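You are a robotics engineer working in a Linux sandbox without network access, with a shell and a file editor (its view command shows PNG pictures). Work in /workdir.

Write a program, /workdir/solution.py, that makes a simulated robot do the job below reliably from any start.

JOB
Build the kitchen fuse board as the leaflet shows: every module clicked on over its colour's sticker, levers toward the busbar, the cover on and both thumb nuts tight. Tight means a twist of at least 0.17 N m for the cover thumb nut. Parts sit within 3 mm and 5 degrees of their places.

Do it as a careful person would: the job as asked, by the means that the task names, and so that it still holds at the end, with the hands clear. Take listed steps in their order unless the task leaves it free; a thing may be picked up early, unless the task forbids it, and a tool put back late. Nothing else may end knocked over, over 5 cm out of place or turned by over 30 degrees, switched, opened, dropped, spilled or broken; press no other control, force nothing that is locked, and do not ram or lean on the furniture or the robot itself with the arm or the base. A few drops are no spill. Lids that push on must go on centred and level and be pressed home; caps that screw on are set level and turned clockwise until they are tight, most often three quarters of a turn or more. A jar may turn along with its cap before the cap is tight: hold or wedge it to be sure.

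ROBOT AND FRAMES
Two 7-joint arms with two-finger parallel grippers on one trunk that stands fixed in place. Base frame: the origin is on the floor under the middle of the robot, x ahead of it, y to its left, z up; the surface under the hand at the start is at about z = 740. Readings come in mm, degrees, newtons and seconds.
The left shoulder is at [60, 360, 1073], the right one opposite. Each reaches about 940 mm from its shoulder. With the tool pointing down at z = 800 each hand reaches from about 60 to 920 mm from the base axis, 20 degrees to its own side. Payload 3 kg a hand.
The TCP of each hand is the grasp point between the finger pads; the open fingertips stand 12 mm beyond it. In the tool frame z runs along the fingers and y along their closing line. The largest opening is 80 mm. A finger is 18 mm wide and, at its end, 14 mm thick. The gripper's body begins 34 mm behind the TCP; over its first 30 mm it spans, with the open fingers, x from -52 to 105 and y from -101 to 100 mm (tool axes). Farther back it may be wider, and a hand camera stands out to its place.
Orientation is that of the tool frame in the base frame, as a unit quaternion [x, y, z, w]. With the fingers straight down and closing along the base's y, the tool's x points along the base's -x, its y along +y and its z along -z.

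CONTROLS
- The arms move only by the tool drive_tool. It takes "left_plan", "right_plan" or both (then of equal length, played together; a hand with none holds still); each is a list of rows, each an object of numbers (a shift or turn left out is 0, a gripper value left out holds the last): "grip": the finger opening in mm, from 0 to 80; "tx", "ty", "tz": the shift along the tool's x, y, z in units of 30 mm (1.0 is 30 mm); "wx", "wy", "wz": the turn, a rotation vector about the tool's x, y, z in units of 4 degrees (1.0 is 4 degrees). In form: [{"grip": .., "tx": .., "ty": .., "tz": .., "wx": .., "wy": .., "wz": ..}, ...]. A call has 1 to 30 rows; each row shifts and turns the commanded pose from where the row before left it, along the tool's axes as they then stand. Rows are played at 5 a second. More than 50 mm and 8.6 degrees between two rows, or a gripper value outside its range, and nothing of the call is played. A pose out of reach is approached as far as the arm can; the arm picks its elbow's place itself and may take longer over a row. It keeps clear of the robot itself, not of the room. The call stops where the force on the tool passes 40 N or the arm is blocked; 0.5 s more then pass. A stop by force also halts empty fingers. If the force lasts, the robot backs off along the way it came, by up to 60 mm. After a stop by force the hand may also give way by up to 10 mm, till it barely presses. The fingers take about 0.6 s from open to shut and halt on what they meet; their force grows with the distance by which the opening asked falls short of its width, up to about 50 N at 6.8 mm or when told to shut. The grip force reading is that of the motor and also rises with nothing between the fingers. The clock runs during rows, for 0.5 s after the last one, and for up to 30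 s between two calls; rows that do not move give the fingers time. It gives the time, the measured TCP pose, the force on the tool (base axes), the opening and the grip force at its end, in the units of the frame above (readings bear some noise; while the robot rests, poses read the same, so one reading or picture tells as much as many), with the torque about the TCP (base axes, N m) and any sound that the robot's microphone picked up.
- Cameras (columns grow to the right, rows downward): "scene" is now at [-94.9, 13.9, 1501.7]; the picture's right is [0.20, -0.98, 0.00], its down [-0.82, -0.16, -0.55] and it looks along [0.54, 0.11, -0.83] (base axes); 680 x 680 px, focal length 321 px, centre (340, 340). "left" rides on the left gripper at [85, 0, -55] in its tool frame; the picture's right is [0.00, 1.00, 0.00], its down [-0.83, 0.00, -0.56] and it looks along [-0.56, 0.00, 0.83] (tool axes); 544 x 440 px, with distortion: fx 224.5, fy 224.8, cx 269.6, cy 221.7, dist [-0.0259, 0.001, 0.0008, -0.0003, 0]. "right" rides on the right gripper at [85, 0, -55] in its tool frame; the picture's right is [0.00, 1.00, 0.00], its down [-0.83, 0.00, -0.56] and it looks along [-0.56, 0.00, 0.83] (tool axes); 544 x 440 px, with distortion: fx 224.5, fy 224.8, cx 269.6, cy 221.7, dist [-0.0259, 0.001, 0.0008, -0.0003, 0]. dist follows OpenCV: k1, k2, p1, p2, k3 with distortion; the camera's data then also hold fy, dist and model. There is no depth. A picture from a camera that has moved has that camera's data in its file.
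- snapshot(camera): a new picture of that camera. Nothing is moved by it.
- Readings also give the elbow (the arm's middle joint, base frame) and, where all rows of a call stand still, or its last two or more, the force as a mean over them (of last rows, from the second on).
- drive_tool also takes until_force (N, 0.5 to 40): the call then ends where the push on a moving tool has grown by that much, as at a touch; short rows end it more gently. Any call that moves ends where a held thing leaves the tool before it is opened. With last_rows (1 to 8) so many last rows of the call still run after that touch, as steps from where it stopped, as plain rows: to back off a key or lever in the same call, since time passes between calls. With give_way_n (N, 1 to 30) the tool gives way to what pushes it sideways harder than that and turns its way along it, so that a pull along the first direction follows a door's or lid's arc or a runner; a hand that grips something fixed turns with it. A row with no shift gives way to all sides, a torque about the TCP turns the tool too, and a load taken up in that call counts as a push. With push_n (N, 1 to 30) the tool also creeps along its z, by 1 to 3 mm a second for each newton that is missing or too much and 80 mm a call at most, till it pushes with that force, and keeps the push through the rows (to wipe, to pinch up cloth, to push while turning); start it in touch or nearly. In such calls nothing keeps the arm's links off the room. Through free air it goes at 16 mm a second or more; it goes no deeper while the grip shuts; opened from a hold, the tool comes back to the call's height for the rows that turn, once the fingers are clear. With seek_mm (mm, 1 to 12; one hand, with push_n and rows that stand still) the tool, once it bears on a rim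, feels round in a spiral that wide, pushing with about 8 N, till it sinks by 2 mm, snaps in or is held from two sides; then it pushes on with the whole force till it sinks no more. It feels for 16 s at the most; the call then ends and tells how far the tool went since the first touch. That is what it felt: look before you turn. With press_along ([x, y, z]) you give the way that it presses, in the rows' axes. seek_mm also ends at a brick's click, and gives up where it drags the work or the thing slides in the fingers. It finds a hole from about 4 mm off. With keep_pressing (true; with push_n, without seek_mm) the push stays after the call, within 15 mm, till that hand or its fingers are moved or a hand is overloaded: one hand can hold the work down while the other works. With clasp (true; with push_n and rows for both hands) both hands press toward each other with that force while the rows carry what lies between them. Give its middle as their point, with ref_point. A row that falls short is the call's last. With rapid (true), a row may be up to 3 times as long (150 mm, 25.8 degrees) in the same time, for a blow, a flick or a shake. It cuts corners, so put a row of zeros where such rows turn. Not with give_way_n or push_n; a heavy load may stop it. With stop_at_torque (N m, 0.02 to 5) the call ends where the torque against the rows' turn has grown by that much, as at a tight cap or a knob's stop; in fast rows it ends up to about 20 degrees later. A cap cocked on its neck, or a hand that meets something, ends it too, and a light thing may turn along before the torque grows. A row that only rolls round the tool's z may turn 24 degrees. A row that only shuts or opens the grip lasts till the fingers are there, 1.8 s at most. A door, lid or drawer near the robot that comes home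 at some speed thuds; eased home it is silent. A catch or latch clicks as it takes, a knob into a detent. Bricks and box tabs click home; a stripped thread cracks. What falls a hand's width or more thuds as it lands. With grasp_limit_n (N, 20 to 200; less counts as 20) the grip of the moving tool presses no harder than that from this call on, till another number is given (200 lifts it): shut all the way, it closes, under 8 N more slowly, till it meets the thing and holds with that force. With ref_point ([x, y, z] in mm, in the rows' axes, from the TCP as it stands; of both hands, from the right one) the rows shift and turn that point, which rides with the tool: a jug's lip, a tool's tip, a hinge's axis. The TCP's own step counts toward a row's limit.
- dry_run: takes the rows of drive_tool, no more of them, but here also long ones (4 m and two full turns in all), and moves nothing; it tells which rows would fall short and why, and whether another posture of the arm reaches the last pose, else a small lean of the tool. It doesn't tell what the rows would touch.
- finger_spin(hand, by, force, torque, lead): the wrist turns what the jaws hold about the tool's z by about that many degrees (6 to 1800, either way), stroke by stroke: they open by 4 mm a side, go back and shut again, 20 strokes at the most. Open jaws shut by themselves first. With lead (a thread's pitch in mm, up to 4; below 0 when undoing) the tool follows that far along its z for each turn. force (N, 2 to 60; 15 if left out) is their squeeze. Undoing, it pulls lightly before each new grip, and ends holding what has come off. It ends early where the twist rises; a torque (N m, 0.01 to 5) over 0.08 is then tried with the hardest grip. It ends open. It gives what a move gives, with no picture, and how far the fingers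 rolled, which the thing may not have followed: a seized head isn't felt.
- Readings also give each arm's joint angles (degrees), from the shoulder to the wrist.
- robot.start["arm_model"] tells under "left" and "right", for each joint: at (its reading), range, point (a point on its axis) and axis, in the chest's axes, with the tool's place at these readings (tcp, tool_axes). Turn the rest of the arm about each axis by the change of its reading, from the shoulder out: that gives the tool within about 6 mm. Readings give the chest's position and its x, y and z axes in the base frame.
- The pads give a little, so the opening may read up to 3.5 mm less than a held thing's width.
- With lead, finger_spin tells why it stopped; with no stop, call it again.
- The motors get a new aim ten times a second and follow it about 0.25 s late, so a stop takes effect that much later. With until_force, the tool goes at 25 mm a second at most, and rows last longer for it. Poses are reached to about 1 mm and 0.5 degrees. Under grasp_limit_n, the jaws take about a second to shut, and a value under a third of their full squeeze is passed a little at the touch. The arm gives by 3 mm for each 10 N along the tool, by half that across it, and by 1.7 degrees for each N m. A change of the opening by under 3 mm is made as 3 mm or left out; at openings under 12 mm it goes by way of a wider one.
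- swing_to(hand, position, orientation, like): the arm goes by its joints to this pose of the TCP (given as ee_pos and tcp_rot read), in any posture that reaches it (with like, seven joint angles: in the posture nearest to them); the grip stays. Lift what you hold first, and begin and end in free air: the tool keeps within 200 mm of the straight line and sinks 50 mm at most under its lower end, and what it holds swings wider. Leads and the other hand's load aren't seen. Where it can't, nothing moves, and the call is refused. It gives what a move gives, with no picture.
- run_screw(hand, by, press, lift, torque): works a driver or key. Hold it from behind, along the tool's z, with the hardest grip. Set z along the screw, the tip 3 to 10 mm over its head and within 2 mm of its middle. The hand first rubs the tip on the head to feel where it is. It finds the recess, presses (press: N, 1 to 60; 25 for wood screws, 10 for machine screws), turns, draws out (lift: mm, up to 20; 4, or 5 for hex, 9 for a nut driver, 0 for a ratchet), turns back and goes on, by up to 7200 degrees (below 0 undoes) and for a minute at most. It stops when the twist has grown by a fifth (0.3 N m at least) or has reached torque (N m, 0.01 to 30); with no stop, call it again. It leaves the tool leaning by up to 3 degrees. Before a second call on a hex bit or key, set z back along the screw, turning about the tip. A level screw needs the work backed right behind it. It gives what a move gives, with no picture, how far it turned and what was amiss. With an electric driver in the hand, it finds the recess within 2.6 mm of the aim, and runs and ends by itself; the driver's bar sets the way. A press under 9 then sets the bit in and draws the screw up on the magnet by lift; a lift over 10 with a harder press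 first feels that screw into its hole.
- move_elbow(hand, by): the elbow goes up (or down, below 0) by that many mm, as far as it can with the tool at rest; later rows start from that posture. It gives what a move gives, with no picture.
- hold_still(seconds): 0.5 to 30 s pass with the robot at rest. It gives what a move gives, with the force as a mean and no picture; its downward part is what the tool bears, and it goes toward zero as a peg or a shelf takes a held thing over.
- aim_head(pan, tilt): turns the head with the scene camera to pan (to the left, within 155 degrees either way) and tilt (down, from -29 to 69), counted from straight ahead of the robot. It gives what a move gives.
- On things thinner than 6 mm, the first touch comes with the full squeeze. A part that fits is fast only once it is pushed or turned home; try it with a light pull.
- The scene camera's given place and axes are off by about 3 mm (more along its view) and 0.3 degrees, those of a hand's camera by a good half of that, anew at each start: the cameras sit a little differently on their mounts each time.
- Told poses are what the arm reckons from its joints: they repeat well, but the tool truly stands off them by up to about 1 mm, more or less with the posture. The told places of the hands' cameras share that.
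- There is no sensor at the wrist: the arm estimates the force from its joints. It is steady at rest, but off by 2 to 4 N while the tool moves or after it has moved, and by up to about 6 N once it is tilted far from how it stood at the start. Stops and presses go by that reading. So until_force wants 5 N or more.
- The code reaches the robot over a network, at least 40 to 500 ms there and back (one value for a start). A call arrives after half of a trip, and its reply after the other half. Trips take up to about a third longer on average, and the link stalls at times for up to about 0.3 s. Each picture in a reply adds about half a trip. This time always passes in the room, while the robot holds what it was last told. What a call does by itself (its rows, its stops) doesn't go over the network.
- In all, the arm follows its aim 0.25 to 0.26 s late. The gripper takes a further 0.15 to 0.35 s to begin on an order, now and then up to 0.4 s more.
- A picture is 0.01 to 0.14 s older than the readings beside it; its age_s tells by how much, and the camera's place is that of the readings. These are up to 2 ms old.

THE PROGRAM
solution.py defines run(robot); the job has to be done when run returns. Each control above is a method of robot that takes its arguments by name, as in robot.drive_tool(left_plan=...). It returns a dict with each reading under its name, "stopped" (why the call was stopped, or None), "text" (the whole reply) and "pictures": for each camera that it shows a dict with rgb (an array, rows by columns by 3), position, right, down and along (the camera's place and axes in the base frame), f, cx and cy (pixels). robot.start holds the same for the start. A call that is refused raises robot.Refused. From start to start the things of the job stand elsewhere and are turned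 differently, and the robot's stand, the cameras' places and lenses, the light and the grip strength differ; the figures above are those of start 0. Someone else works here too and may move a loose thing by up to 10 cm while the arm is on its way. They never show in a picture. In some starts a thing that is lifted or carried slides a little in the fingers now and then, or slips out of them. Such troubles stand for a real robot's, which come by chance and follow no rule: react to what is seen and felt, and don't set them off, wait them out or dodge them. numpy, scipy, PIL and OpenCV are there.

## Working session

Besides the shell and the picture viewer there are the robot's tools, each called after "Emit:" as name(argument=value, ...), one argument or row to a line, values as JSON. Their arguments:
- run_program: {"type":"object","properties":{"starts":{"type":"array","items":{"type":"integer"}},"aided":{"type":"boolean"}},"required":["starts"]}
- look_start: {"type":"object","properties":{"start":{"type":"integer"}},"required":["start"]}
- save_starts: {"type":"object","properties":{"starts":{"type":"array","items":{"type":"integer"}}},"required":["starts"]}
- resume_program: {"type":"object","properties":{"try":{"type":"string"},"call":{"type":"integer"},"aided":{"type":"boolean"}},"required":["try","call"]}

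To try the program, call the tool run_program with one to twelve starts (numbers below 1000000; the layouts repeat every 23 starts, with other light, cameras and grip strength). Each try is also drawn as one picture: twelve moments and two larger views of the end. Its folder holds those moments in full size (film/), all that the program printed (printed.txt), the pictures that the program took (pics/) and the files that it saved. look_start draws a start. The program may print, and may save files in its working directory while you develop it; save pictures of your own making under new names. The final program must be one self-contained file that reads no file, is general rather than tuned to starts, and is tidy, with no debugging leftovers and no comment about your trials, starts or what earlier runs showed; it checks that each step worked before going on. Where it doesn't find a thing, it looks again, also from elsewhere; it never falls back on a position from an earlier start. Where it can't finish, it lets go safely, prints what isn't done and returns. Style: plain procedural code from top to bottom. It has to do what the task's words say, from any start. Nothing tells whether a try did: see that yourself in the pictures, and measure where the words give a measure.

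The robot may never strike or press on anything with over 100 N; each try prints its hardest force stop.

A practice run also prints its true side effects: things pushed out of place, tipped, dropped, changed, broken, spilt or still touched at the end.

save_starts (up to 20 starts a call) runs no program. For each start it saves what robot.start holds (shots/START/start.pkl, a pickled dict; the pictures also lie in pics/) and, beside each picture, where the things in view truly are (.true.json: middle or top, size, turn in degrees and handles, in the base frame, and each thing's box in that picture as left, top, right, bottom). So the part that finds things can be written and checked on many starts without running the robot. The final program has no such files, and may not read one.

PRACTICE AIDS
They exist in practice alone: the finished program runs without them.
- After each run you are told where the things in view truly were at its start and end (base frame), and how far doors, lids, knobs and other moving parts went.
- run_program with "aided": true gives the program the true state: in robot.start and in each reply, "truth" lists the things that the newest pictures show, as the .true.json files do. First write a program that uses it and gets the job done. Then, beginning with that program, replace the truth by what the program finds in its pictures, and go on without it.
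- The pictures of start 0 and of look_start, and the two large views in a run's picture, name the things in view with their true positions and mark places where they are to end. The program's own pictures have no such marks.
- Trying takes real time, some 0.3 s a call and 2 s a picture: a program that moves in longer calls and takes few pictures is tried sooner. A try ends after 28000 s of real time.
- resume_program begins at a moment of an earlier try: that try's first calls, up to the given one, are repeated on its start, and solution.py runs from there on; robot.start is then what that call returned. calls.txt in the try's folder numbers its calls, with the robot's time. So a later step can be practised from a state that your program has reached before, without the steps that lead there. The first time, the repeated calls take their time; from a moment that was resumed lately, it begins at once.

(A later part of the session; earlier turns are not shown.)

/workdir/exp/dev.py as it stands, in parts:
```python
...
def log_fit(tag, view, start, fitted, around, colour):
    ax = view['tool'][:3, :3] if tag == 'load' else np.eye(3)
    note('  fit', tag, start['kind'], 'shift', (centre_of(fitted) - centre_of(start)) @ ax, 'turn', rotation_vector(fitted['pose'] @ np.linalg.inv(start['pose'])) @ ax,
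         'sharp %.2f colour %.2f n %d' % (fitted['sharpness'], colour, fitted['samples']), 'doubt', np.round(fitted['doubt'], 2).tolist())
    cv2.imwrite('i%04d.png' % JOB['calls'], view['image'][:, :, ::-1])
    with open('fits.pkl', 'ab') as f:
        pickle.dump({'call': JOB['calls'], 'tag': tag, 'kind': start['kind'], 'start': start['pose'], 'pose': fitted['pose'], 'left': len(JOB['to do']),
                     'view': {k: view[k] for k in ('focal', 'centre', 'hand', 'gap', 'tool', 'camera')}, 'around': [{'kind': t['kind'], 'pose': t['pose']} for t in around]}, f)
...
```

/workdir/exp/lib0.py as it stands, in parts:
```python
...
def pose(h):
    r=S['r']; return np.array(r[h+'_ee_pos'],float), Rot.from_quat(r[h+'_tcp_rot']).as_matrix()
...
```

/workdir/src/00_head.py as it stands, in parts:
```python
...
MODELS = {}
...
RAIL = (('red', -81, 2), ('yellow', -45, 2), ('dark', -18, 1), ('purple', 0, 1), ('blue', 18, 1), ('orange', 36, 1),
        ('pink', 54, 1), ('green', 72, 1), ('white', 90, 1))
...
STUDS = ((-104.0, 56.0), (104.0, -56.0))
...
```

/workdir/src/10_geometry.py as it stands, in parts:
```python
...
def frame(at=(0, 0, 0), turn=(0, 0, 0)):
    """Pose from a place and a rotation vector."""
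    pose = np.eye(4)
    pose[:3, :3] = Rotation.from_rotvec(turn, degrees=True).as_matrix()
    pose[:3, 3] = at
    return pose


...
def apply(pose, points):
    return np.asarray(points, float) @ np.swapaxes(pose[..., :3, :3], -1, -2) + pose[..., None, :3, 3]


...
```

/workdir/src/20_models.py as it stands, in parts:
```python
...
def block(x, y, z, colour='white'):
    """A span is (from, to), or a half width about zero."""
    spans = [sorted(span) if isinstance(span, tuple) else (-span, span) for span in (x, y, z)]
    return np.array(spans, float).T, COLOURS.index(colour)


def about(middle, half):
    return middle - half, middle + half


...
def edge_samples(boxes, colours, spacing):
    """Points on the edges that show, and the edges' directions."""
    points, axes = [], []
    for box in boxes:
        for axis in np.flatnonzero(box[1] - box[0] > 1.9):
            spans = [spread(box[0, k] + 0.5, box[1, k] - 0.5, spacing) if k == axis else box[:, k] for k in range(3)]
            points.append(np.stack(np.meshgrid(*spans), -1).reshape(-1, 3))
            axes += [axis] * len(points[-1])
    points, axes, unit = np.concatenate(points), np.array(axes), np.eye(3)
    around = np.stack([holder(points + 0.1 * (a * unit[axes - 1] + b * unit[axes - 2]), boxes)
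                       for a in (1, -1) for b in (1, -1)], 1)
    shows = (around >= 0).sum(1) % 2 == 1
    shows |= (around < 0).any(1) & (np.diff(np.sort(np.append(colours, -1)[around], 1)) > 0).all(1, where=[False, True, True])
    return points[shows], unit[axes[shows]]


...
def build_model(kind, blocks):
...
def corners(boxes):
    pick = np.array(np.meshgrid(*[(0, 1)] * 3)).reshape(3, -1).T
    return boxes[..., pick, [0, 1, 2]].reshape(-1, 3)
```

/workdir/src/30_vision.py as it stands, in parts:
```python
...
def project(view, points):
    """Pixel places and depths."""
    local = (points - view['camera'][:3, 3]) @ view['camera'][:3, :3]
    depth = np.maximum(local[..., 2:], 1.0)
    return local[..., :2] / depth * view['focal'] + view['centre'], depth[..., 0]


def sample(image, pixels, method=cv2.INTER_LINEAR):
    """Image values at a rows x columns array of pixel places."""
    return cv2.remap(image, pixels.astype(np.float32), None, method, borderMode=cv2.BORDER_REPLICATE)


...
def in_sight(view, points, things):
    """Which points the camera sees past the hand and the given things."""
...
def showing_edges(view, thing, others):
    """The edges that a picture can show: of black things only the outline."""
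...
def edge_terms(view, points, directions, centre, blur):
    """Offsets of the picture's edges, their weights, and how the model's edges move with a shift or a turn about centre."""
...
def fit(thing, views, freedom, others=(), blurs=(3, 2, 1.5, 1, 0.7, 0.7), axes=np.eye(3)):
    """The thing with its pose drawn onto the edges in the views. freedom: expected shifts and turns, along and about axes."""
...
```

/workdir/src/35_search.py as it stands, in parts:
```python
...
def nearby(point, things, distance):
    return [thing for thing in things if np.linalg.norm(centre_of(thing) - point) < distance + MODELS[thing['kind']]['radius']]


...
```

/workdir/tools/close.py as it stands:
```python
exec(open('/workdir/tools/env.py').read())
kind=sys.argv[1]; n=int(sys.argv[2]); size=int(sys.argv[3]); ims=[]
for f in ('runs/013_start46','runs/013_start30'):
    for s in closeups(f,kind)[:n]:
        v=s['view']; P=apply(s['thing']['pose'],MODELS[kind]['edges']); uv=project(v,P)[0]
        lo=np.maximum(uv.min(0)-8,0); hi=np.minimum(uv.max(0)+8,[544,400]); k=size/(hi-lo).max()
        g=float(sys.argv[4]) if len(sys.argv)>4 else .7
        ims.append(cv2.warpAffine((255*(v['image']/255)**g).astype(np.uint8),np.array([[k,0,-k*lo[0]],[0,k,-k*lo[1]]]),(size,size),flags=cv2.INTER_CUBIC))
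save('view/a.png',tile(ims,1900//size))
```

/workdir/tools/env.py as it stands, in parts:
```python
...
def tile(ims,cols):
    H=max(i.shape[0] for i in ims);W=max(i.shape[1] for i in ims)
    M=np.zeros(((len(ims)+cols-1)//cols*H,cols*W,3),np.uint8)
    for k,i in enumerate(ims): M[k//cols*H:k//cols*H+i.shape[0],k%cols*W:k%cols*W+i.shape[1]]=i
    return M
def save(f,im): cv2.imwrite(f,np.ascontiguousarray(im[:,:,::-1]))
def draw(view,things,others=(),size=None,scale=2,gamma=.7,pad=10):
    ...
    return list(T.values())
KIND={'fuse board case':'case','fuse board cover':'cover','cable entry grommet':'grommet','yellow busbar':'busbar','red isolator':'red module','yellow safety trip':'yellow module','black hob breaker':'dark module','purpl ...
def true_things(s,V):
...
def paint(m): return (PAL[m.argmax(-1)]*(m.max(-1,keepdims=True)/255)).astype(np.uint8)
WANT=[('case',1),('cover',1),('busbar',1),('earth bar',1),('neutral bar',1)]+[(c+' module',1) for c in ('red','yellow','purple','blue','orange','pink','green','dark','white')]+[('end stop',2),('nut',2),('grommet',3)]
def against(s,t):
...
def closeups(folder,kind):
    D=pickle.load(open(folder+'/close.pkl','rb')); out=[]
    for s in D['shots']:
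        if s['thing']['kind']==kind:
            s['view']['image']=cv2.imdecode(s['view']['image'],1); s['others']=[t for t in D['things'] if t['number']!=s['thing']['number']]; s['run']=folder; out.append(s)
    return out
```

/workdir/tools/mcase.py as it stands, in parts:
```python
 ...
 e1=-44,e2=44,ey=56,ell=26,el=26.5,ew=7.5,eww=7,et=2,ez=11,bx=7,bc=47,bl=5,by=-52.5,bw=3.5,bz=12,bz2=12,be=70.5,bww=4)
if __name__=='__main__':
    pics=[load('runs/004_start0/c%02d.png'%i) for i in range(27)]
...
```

View /workdir/view/b.png

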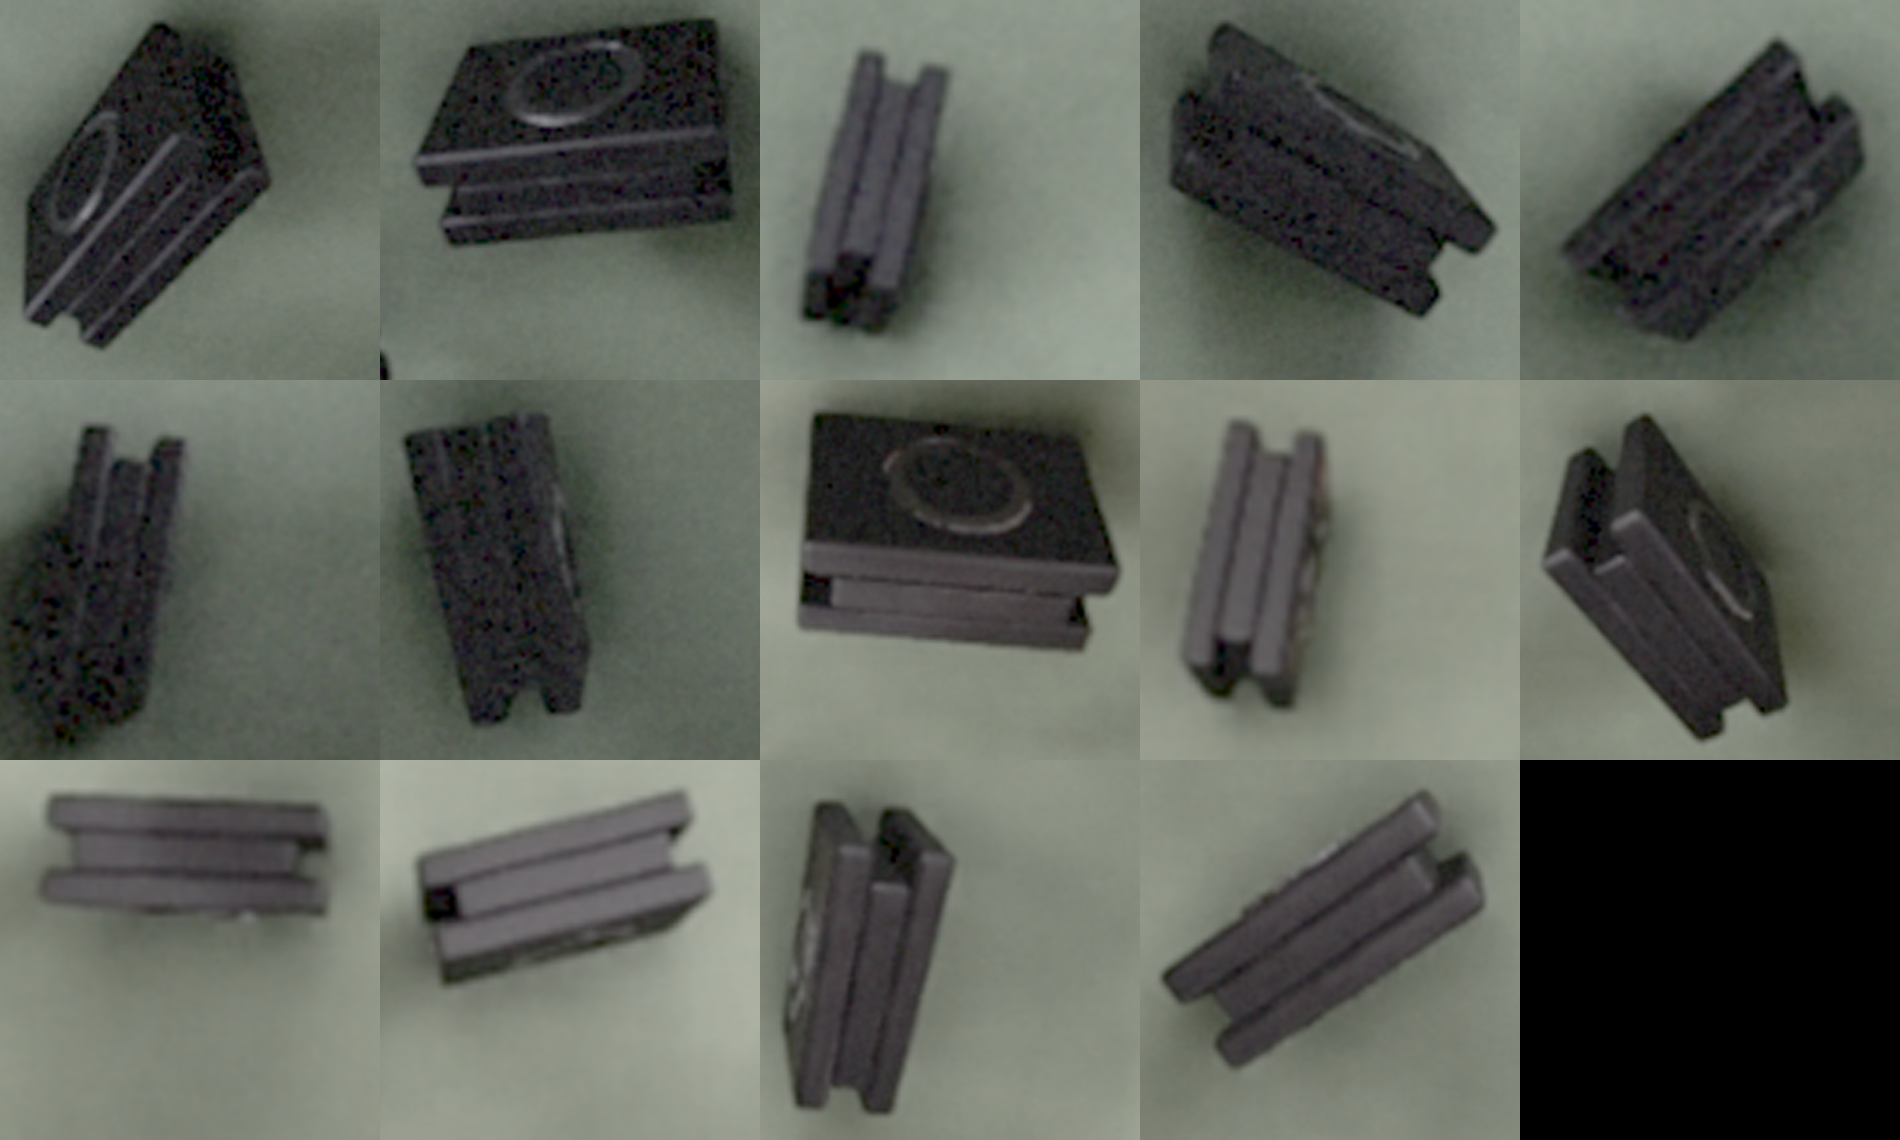

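View /workdir/view/a.png

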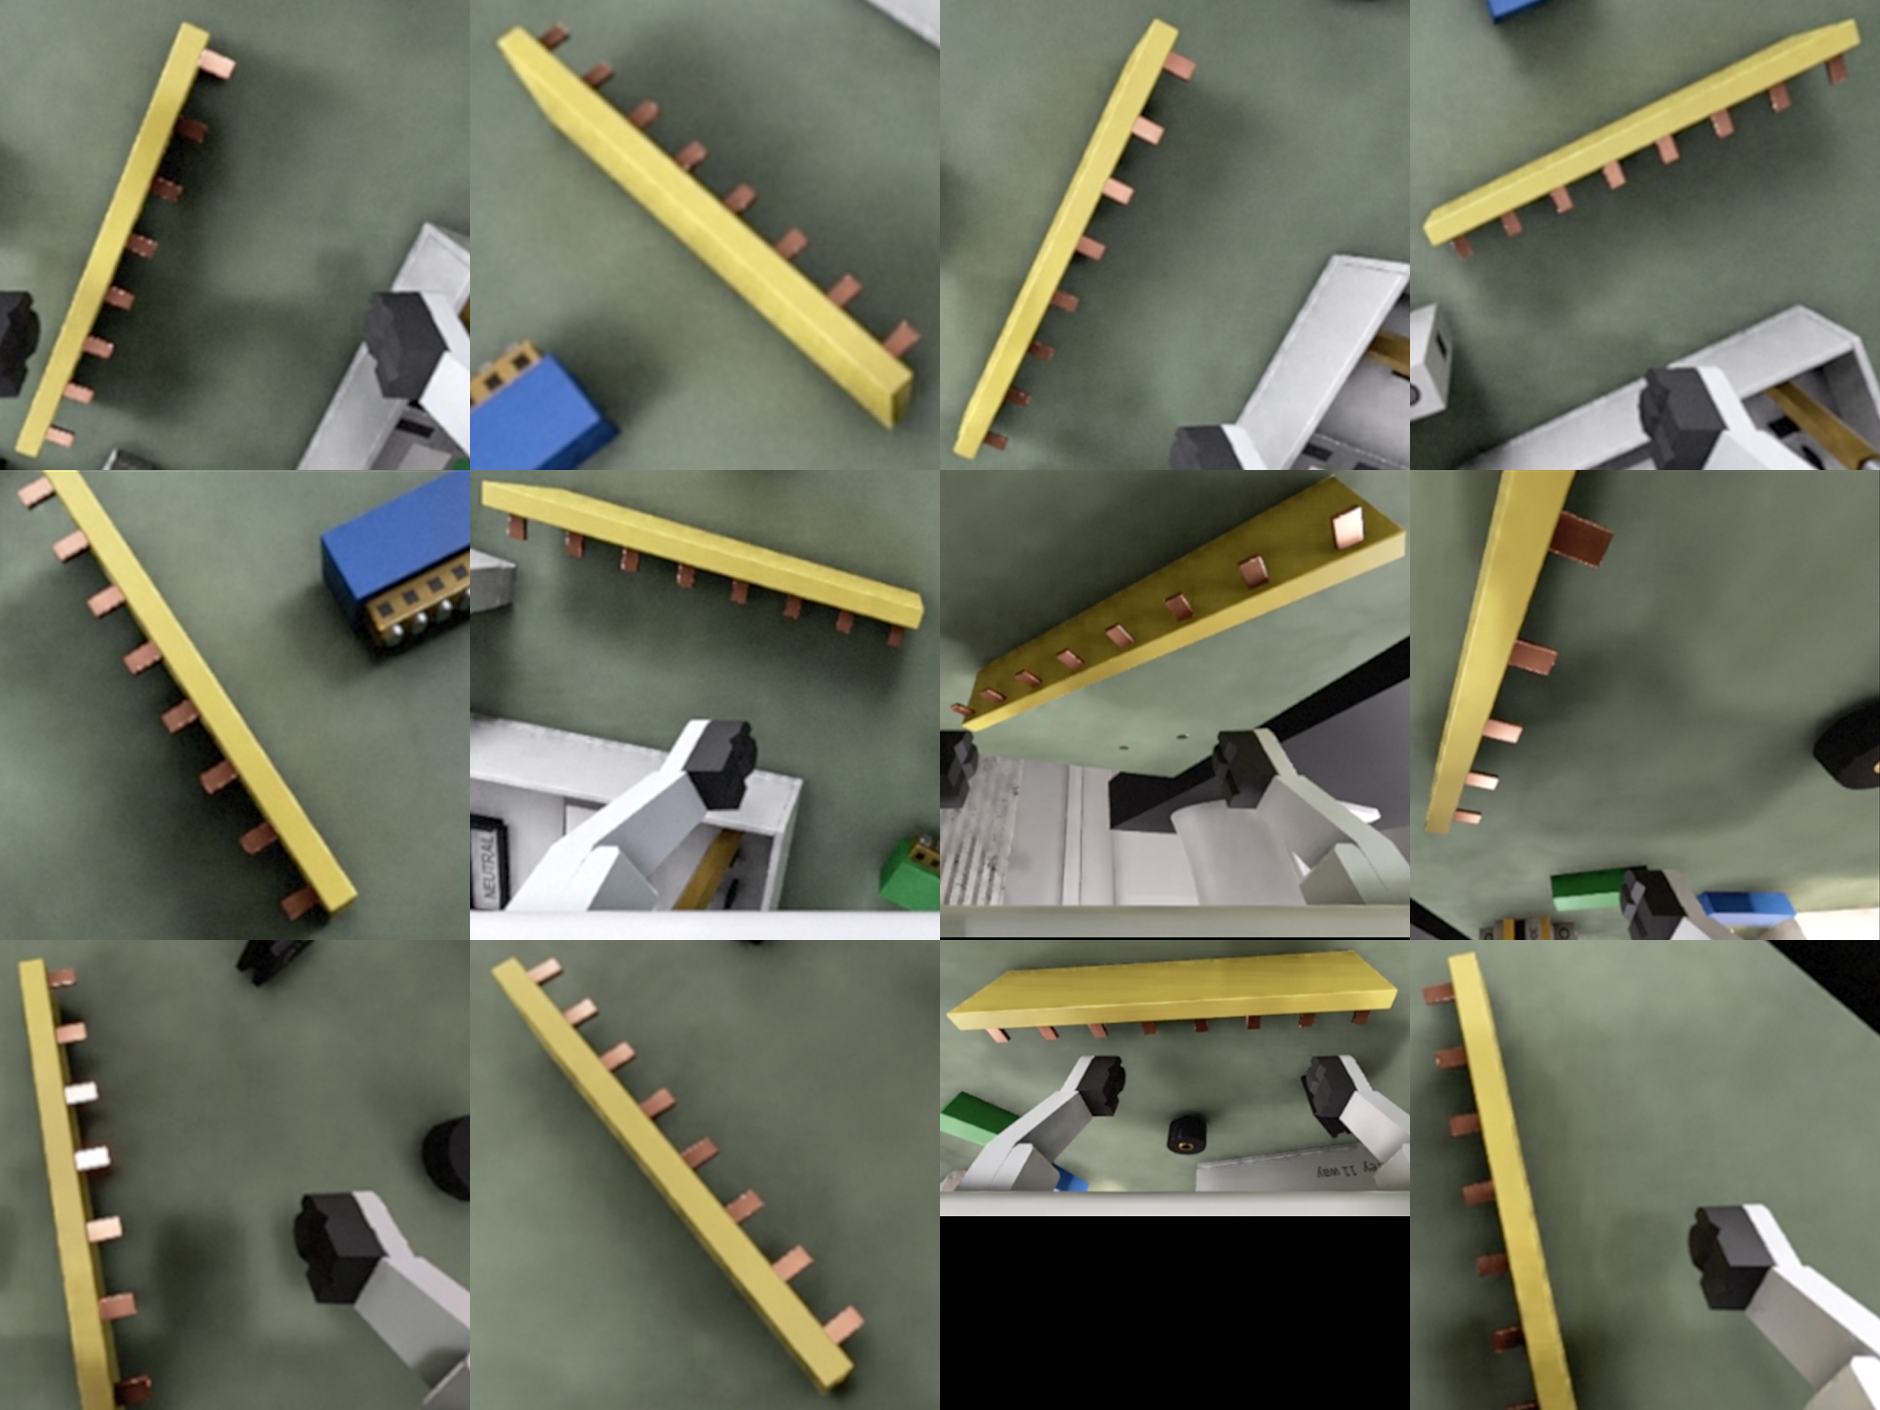

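```bash
cd /workdir && cat > tools/refine.py <<'E'
exec(open('/workdir/tools/env.py').read())
def sym(a): return (-a,a)
SPEC={}
SPEC['busbar']=(dict(L=70,T=3.75,H=27,pitch=18,x0=0,tw=2.5,tl=12.5,z0=22,z1=23.5),lambda p:[block(p['L'],p['T'],(0,p['H']),'yellow')]+[block(about(p['x0']+p['pitch']*(k-3.5),p['tw']),(p['T'],p['tl']),(p['z0'],p['z1']),'orange') for k in range(8)])
SPEC['grommet']=(dict(T=4.7,G=2,L=15,C=11.5,H=23),lambda p:[block(p['T'],p['C'],(3,p['H']),'dark')]+[block(s,p['L'],(0,p['H']),'dark') for s in ((p['G'],p['T']),(-p['T'],-p['G']))])
SPEC['earth bar']=(dict(T=7,L=27,H=22,t=4,l=24,h=31),lambda p:[block(p['T'],p['L'],(0,p['H']),'green'),block(p['t'],p['l'],(p['H'],p['h']),'yellow')])
SPEC['end stop']=(dict(T=4.5,L=24,H=38,s=18,d=6),lambda p:[block(p['T'],p['L'],(p['d'],p['H']),'grey')]+[block(p['T'],s,(0,p['d']),'grey') for s in ((p['s'],p['L']),(-p['L'],-p['s']))])
def mod(colour):
    def f(p):
        h=p['T']; b=[block(h,p['L'],(p['d'],p['H'])),block(h,(p['s'],p['L']),(0,p['d'])),block(h,(-p['L'],-p['s']),(0,p['d'])),block(h,p['N'],(p['H'],p['top']))]
        if colour!='white': b+=[block(p['lw'],(p['l0'],p['l1']),(p['top'],p['lh']),colour),block(p['sw'],(p['s0'],p['s1']),(p['top'],p['top']+.3),colour),block(p['kw'],(p['l1'],p['k1']),(p['top'],p['top']+.3),'dark')]
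        return b
    T=17.5 if colour in('red','yellow') else 8.5
    d=dict(T=T,L=40,d=6,H=48,s=18,N=22.5,top=66)
    if colour!='white': d.update(lw=T-2.5,l0=-13,l1=-5,lh=74,sw=T-.5,s0=15,s1=21,kw=T-2.5,k1=2.7)
    return d,f
for c in('blue','white','red','yellow'): SPEC[c+' module']=mod(c)
def casef(p):
    X,Y,H,F=p['X'],p['Y'],p['H'],p['F']; w=p['w']; n=p['notch']; s=p['step']
    b=[block(X,Y,(0,F)),block(X,(-Y,-Y+w),(0,H)),block(X,(Y-w,Y),(0,p['nb'])),block(p['rl'],p['rw'],(F,p['rh']),'grey'),block((X-w,X),Y,(0,H)),block((-X,-X+w),Y,(0,H))]
    b+=[block(sp,(Y-w,Y),(0,H)) for sp in ((-X,-s-n),(-s+n,-n),(n,s-n),(s+n,X))]
    b+=[block(about(x+p['sx'],u*9-p['sg']),(p['s0'],p['s1']),(11,p['rh']+.3),c) for c,x,u in RAIL]
    b+=[block(about(k*p['hp']+p['hx'],p['hw']),(p['h0'],p['h1']),(11,p['rh']+.3),'dark') for k in range(-4,5)]
    for x in(p['ex'],p['nx']):
        y=p['sy']
        for q in(1,-1): b+=[block(about(x,p['sl']),(y+q*p['si'],y+q*p['so']),(F,p['sh']),'dark'),block((x+q*p['ei'],x+q*p['eo']),about(y,p['ew']),(F,p['sh']),'dark')]
    for q in(1,-1):
        b+=[block(about(p['bx']+q*p['cx'],p['cl']),(p['by']+r*p['ci'],p['by']+r*p['co']),(F,p['ch']),'dark') for r in(1,-1)]
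        b.append(block((p['bx']+q*p['bi'],p['bx']+q*p['bo']),about(p['by'],p['bw']),(F,p['bh']),'dark'))
    return b
SPEC['case']=(dict(X=125,Y=80,H=30,F=3,w=3,notch=12,step=52,nb=10,rl=112,rw=17.5,rh=11.6,sx=0,sg=1.5,s0=-5,s1=17.2,hp=25,hx=0,hw=6.8,h0=-13.5,h1=-8.6,ex=-44.3,nx=45.6,sy=57.8,sl=27,si=7.4,so=9,sh=11,ei=27.6,eo=29.2,ew=7,bx=9.3,by=-53,cx=49.6,cl=6,ci=4,co=5.6,ch=16,bi=70.7,bo=72.3,bw=4,bh=13),casef)
SPEC['cover']=(dict(X=125,Y=80,H=28,wx=99.6,wy=23,lx=62,l0=38,l1=66),lambda p:[block(p['X'],(p['wy'],p['Y']),(0,p['H'])),block(p['X'],(-p['Y'],-p['wy']),(0,p['H'])),block((p['wx'],p['X']),p['wy'],(0,p['H'])),block((-p['X'],-p['wx']),p['wy'],(0,p['H'])),block(p['lx'],(p['l0'],p['l1']),(p['H'],p['H']+.3),'yellow')])
def refine(kind,shots,over={},blurs=(3,2,2,1.5,1.5,1,1,.8,.7,.7,.7),prior=1.5):
    P,f=SPEC[kind]; P={**P,**over}; names=list(P); x=np.array([P[n] for n in names],float); x0=x.copy()
    boxes=lambda x:np.array([b for b,_ in f(dict(zip(names,x)))])
    runs=sorted({s['run'] for s in shots}); pose={r:next(s['thing']['pose'] for s in shots if s['run']==r) for r in runs}
    corr=np.zeros((len(shots),6)); n=len(x); N=n+6*len(runs)+6*len(shots)
    for blur in blurs:
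        build_model(kind,f(dict(zip(names,x)))); M=MODELS[kind]; B=boxes(x); E=M['edges']
        on=((abs(E[:,None,None]-B[None])<1e-6).any(2).sum(2)>=2)&((E[:,None]>B[:,0]-1e-6)&(E[:,None]<B[:,1]+1e-6)).all(2)
        own=on.argmax(1); fr=(E-B[own,0])/(B[own,1]-B[own,0])
        pos=lambda B:B[own,0]+fr*(B[own,1]-B[own,0])
        D=np.stack([(pos(boxes(x+.01*np.eye(n)[k]))-E)/.01 for k in range(n)],-1)
        A=np.zeros((N,N)); b=np.zeros(N); res=[]; sh=[]
        for i,s in enumerate(shots):
            v=s['view']; p=pose[s['run']]; c=apply(p,[M['middle']])[0]; pv=frame(c+corr[i,:3],corr[i,3:])@frame(-c)@p; s['fit']=pv
            seen=showing_edges(v,{'kind':kind,'pose':pv},nearby(c,s['others'],200))
            if seen.sum()<5: continue
            o,w,sh_,r=edge_terms(v,apply(pv,E[seen]),M['directions'][seen]@pv[:3,:3].T,c,blur)
            J=np.c_[np.einsum('ij,ijk->ik',r[:,:3]@pv[:3,:3],D[seen]),r,r]; j=n+6*runs.index(s['run']); k=n+6*len(runs)+6*i
            idx=np.r_[0:n,j:j+6,k:k+6]; W=J.T*w*sh_/max(blur,.7)**2; A[np.ix_(idx,idx)]+=W@J; b[idx]+=W@o; sh.append(w@sh_/sh_.sum())
        pr=np.r_[np.full(n,prior),np.tile([5,5,1,.1,.1,5],len(runs)),np.tile([.4,.4,.4,.12,.12,.12],len(shots))]**-2.
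        cur=np.r_[x-x0,np.zeros(6*len(runs)),corr.ravel()]; A+=np.diag(pr); d=np.linalg.solve(A,b-pr*cur)
        x+=d[:n]; corr+=d[n+6*len(runs):].reshape(-1,6)
        for j,r in enumerate(runs):
            c=apply(pose[r],[M['middle']])[0]; e=d[n+6*j:n+6*j+6]; pose[r]=frame(c+e[:3],e[3:])@frame(-c)@pose[r]
    sd=np.sqrt(np.diag(np.linalg.inv(A)))
    print(kind,'sharp %.2f'%np.mean(sh),'view corr rms',corr.std(0).round(2),'foot z',[round(apply(pose[r],corners(B))[:,2].min(),2) for r in runs])
    print('   '+' '.join('%s=%.2f(%d)'%(k,v,100*s) for k,v,s in zip(names,x,sd)))
    return dict(zip(names,x))
if __name__=='__main__':
    for kind in sys.argv[1:]:
        for runs in (['runs/013_start46'],['runs/013_start30']):
            shots=[s for f in runs for s in closeups(f,kind)]
            if shots: refine(kind,shots)
        ims=[draw(s['view'],[{'kind':kind,'pose':s['fit']}],size=620) for s in shots[:6]]
    save('view/a.png',tile([i[:620,:620] for i in ims],3))
E
python tools/refine.py grommet 'earth bar' 'end stop' 'blue module' 'white module' 'red module' cover case busbar
```

```text
grommet sharp 0.46 view corr rms [0.13 0.17 0.17 0.01 0.02 0.02] foot z [np.float64(739.72)]
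   T=5.73(3) G=2.30(6) L=14.65(6) C=11.54(15) H=21.89(21)
grommet sharp 0.58 view corr rms [0.14 0.13 0.24 0.02 0.02 0.02] foot z [np.float64(740.81)]
   T=5.83(3) G=2.22(5) L=14.63(6) C=11.62(13) H=21.76(20)
earth bar sharp 0.49 view corr rms [0.07 0.08 0.16 0.01 0.02 0.03] foot z [np.float64(740.33)]
   T=6.46(11) L=26.90(8) H=22.10(8) t=4.00(10) l=23.68(9) h=30.25(10)
earth bar sharp 0.52 view corr rms [0.45 0.09 0.25 0.05 0.03 0.07] foot z [np.float64(740.03)]
   T=6.60(7) L=26.96(10) H=21.90(9) t=3.71(11) l=24.00(10) h=30.96(12)
end stop sharp 0.45 view corr rms [0.18 0.09 0.1  0.01 0.04 0.03] foot z [np.float64(739.52)]
   T=4.42(2) L=23.90(9) H=37.52(34) s=17.06(64) d=4.16(61)
end stop sharp 0.57 view corr rms [0.17 0.14 0.11 0.01 0.01 0.01] foot z [np.float64(739.61)]
   T=4.65(4) L=23.94(13) H=37.11(78) s=17.47(68) d=5.06(96)
blue module sharp 0.63 view corr rms [0.15 0.21 0.13 0.07 0.19 0.06] foot z [np.float64(741.2)]
   T=8.50(3) L=40.07(14) d=3.06(31) H=45.99(29) s=18.15(26) N=22.48(8) top=63.90(33) lw=6.47(4) l0=-12.88(7) l1=-5.05(5) lh=71.40(35) sw=8.13(5) s0=15.07(6) s1=21.32(8) kw=7.11(4) k1=2.80(4)
blue module sharp 0.63 view corr rms [0.31 0.08 0.31 0.04 0.07 0.01] foot z [np.float64(740.84)]
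   T=8.89(3) L=40.08(12) d=4.30(53) H=46.92(40) s=18.85(64) N=22.53(8) top=64.77(41) lw=6.70(6) l0=-12.64(9) l1=-5.11(10) lh=72.45(44) sw=7.78(7) s0=15.11(8) s1=21.07(9) kw=6.90(5) k1=2.58(7)
white module sharp 0.73 view corr rms [0.14 0.19 0.12 0.05 0.04 0.03] foot z [np.float64(739.12)]
   T=8.39(7) L=40.10(11) d=5.85(4) H=47.97(14) s=17.88(7) N=22.60(7) top=65.84(19)
white module sharp 0.76 view corr rms [0.13 0.15 0.2  0.01 0.02 0.02] foot z [np.float64(740.2)]
   T=8.52(18) L=40.25(15) d=5.81(5) H=48.14(18) s=18.01(8) N=22.67(9) top=66.08(24)
red module sharp 0.69 view corr rms [0.18 0.11 0.07 0.03 0.07 0.03] foot z [np.float64(740.16)]
   T=17.41(12) L=39.98(11) d=5.91(3) H=47.99(14) s=17.89(7) N=22.49(7) top=65.93(18) lw=15.06(17) l0=-12.72(10) l1=-5.34(11) lh=73.79(21) sw=17.02(21) s0=14.67(57) s1=22.01(97) kw=15.14(61) k1=2.86(79)
red module sharp 0.67 view corr rms [0.5  0.15 0.1  0.05 0.04 0.05] foot z [np.float64(740.12)]
   T=17.79(8) L=40.07(17) d=3.51(99) H=47.77(61) s=18.05(77) N=22.52(10) top=65.79(60) lw=16.00(9) l0=-12.78(7) l1=-4.68(6) lh=72.44(61) sw=16.75(9) s0=15.29(7) s1=21.15(10) kw=15.92(8) k1=2.82(4)
cover sharp 0.63 view corr rms [0.12 0.22 0.13 0.09 0.04 0.04] foot z [np.float64(740.12)]
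   X=125.12(13) Y=79.99(8) H=27.99(10) wx=99.77(11) wy=23.11(3) lx=61.89(8) l0=38.09(4) l1=65.95(7)
cover sharp 0.59 view corr rms [0.47 0.16 0.36 0.1  0.07 0.04] foot z [np.float64(742.52)]
   X=125.17(17) Y=80.30(12) H=24.70(18) wx=99.36(14) wy=22.85(4) lx=61.74(10) l0=38.44(6) l1=66.05(11)
case sharp 0.59 view corr rms [0.29 0.17 0.21 0.08 0.06 0.04] foot z [np.float64(739.76)]
   X=125.12(3) Y=79.97(2) H=29.33(2) F=3.78(3) w=3.06(1) notch=11.94(2) step=51.93(3) nb=9.23(4) rl=112.31(3) rw=17.54(1) rh=10.64(1) sx=-0.10(1) sg=1.51(0) s0=-4.91(1) s1=17.39(1) hp=25.00(0) hx=-0.09(2) hw=6.87(1) h0=-13.41(1) h1=-8.48(1) ex=-45.09(3) nx=44.97(3) sy=57.46(1) sl=27.87(7) si=8.50(1) so=8.81(1) sh=8.91(3) ei=27.83(3) eo=30.22(2) ew=7.71(4) bx=9.92(2) by=-52.96(2) cx=49.98(3) cl=5.71(3) ci=4.26(2) co=6.21(2) ch=13.31(7) bi=70.76(4) bo=73.23(5) bw=4.71(3) bh=11.18(7)
case sharp 0.58 view corr rms [0.16 0.19 0.14 0.05 0.04 0.03] foot z [np.float64(740.84)]
   X=125.03(2) Y=79.97(2) H=29.32(2) F=3.88(2) w=3.04(1) notch=12.12(2) step=51.95(3) nb=9.32(4) rl=112.26(3) rw=17.59(1) rh=10.65(1) sx=0.05(1) sg=1.45(0) s0=-4.94(1) s1=17.33(1) hp=25.01(0) hx=0.05(2) hw=6.90(1) h0=-13.42(1) h1=-8.44(1) ex=-44.99(2) nx=45.09(3) sy=57.77(1) sl=27.41(6) si=7.94(1) so=9.39(1) sh=8.60(3) ei=27.61(2) eo=30.38(2) ew=7.64(3) bx=10.04(2) by=-52.97(2) cx=50.02(2) cl=5.72(2) ci=4.23(2) co=6.23(2) ch=13.29(4) bi=70.75(4) bo=73.33(4) bw=4.69(3) bh=11.14(7)
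busbar sharp 0.62 view corr rms [0.26 0.12 0.12 0.05 0.1  0.05] foot z [np.float64(739.98)]
   L=69.83(15) T=3.64(1) H=26.53(23) pitch=17.96(3) x0=-1.04(6) tw=2.40(2) tl=12.20(4) z0=23.66(25) z1=24.04(24)
busbar sharp 0.57 view corr rms [0.13 0.21 0.15 0.07 0.11 0.03] foot z [np.float64(739.99)]
   L=69.85(18) T=3.60(1) H=27.06(11) pitch=18.03(4) x0=-0.53(6) tw=2.33(2) tl=12.25(4) z0=22.87(15) z1=23.93(13)
```

```bash
cd /workdir && cat > /tmp/t.py <<'E'
import sys; sys.argv=['x']
exec(open('/workdir/tools/refine.py').read().split("if __name__")[0])
def rect(shots,origin,u,v,half,res=12,tag=''):
    g=np.arange(-half,half,1/res); P=np.array(origin)+g[None,:,None]*np.array(u)-g[:,None,None]*np.array(v); ims=[]
    for s in shots:
        W=apply(s['fit'],P.reshape(-1,3)); c=apply(s['fit'],[origin]); n=s['fit'][:3,:3]@np.cross(u,v); r=s['view']['camera'][:3,3]-c[0]
        if in_sight(s['view'],c,[])[0] and n@r/np.linalg.norm(r)>.45 and np.linalg.norm(r)<190:
            ims.append(sample(s['view']['image'],project(s['view'],W)[0].reshape(len(g),len(g),2),cv2.INTER_CUBIC))
    im=np.median(ims,0).astype(np.uint8) if ims else np.zeros((len(g),len(g),3),np.uint8)
    im=(255*(im/255)**.7).astype(np.uint8)
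    for k in range(-half,half,2):
        for j in range(-half,half,2): cv2.circle(im,(int((k+half)*res),int((j+half)*res)),2 if k==j==0 else 0,(255,0,0),-1)
    cv2.putText(im,'%s n%d'%(tag,len(ims)),(3,14),0,.5,(255,255,0)); return im
def fitted(kind,runs):
    S=[s for f in runs for s in closeups(f,kind)]
    for s in S: s['fit']=fit(s['thing'],[s['view']],np.array([2,2,1,.3,.3,2]),s['others'])['pose']
    return S
R=['runs/013_start46','runs/013_start30']; X,Y,Z=np.eye(3); ims=[]
S=fitted('cover',R[:1])
for x,y in STUDS: ims.append(rect(S,(x,y,28),X,Y,16,tag='cover hole'))
S=fitted('case',R)
for z in (72,56):
  for x,y in STUDS: ims.append(rect(S,(x,y,z),X,Y,16,tag='stud %d'%z))
ims.append(rect(S,(-104,56,60),X,Z,16,tag='stud side')); ims.append(rect(S,(104,-56,60),Y,Z,16,tag='stud side'))
S=fitted('blue module',R)
ims+=[rect(S,(0,31,48),X,Y,16,tag='shoulder'),rect(S,(0,-31,48),X,Y,16,tag='shoulder')]
S=fitted('red module',R[1:]); ims+=[rect(S,(0,31,48),X,Y,16,tag='red shoulder')]
S=fitted('end stop',R); ims+=[rect(S,(0,0,38),X,Y,16,tag='stop top')]
S=fitted('nut',R); ims+=[rect(S,(0,0,16),X,Y,16,tag='nut top')]
S=fitted('earth bar',R); ims+=[rect(S,(-4,12,24),-Y,Z,16,tag='bar side'),rect(S,(-4,-12,24),-Y,Z,16,tag='bar side')]
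save('view/a.png',tile(ims,5))
E
python /tmp/t.py; cp view/a.png view/b.png; python tools/close.py nut 5 380 0.5
```

```text
(no output)
```

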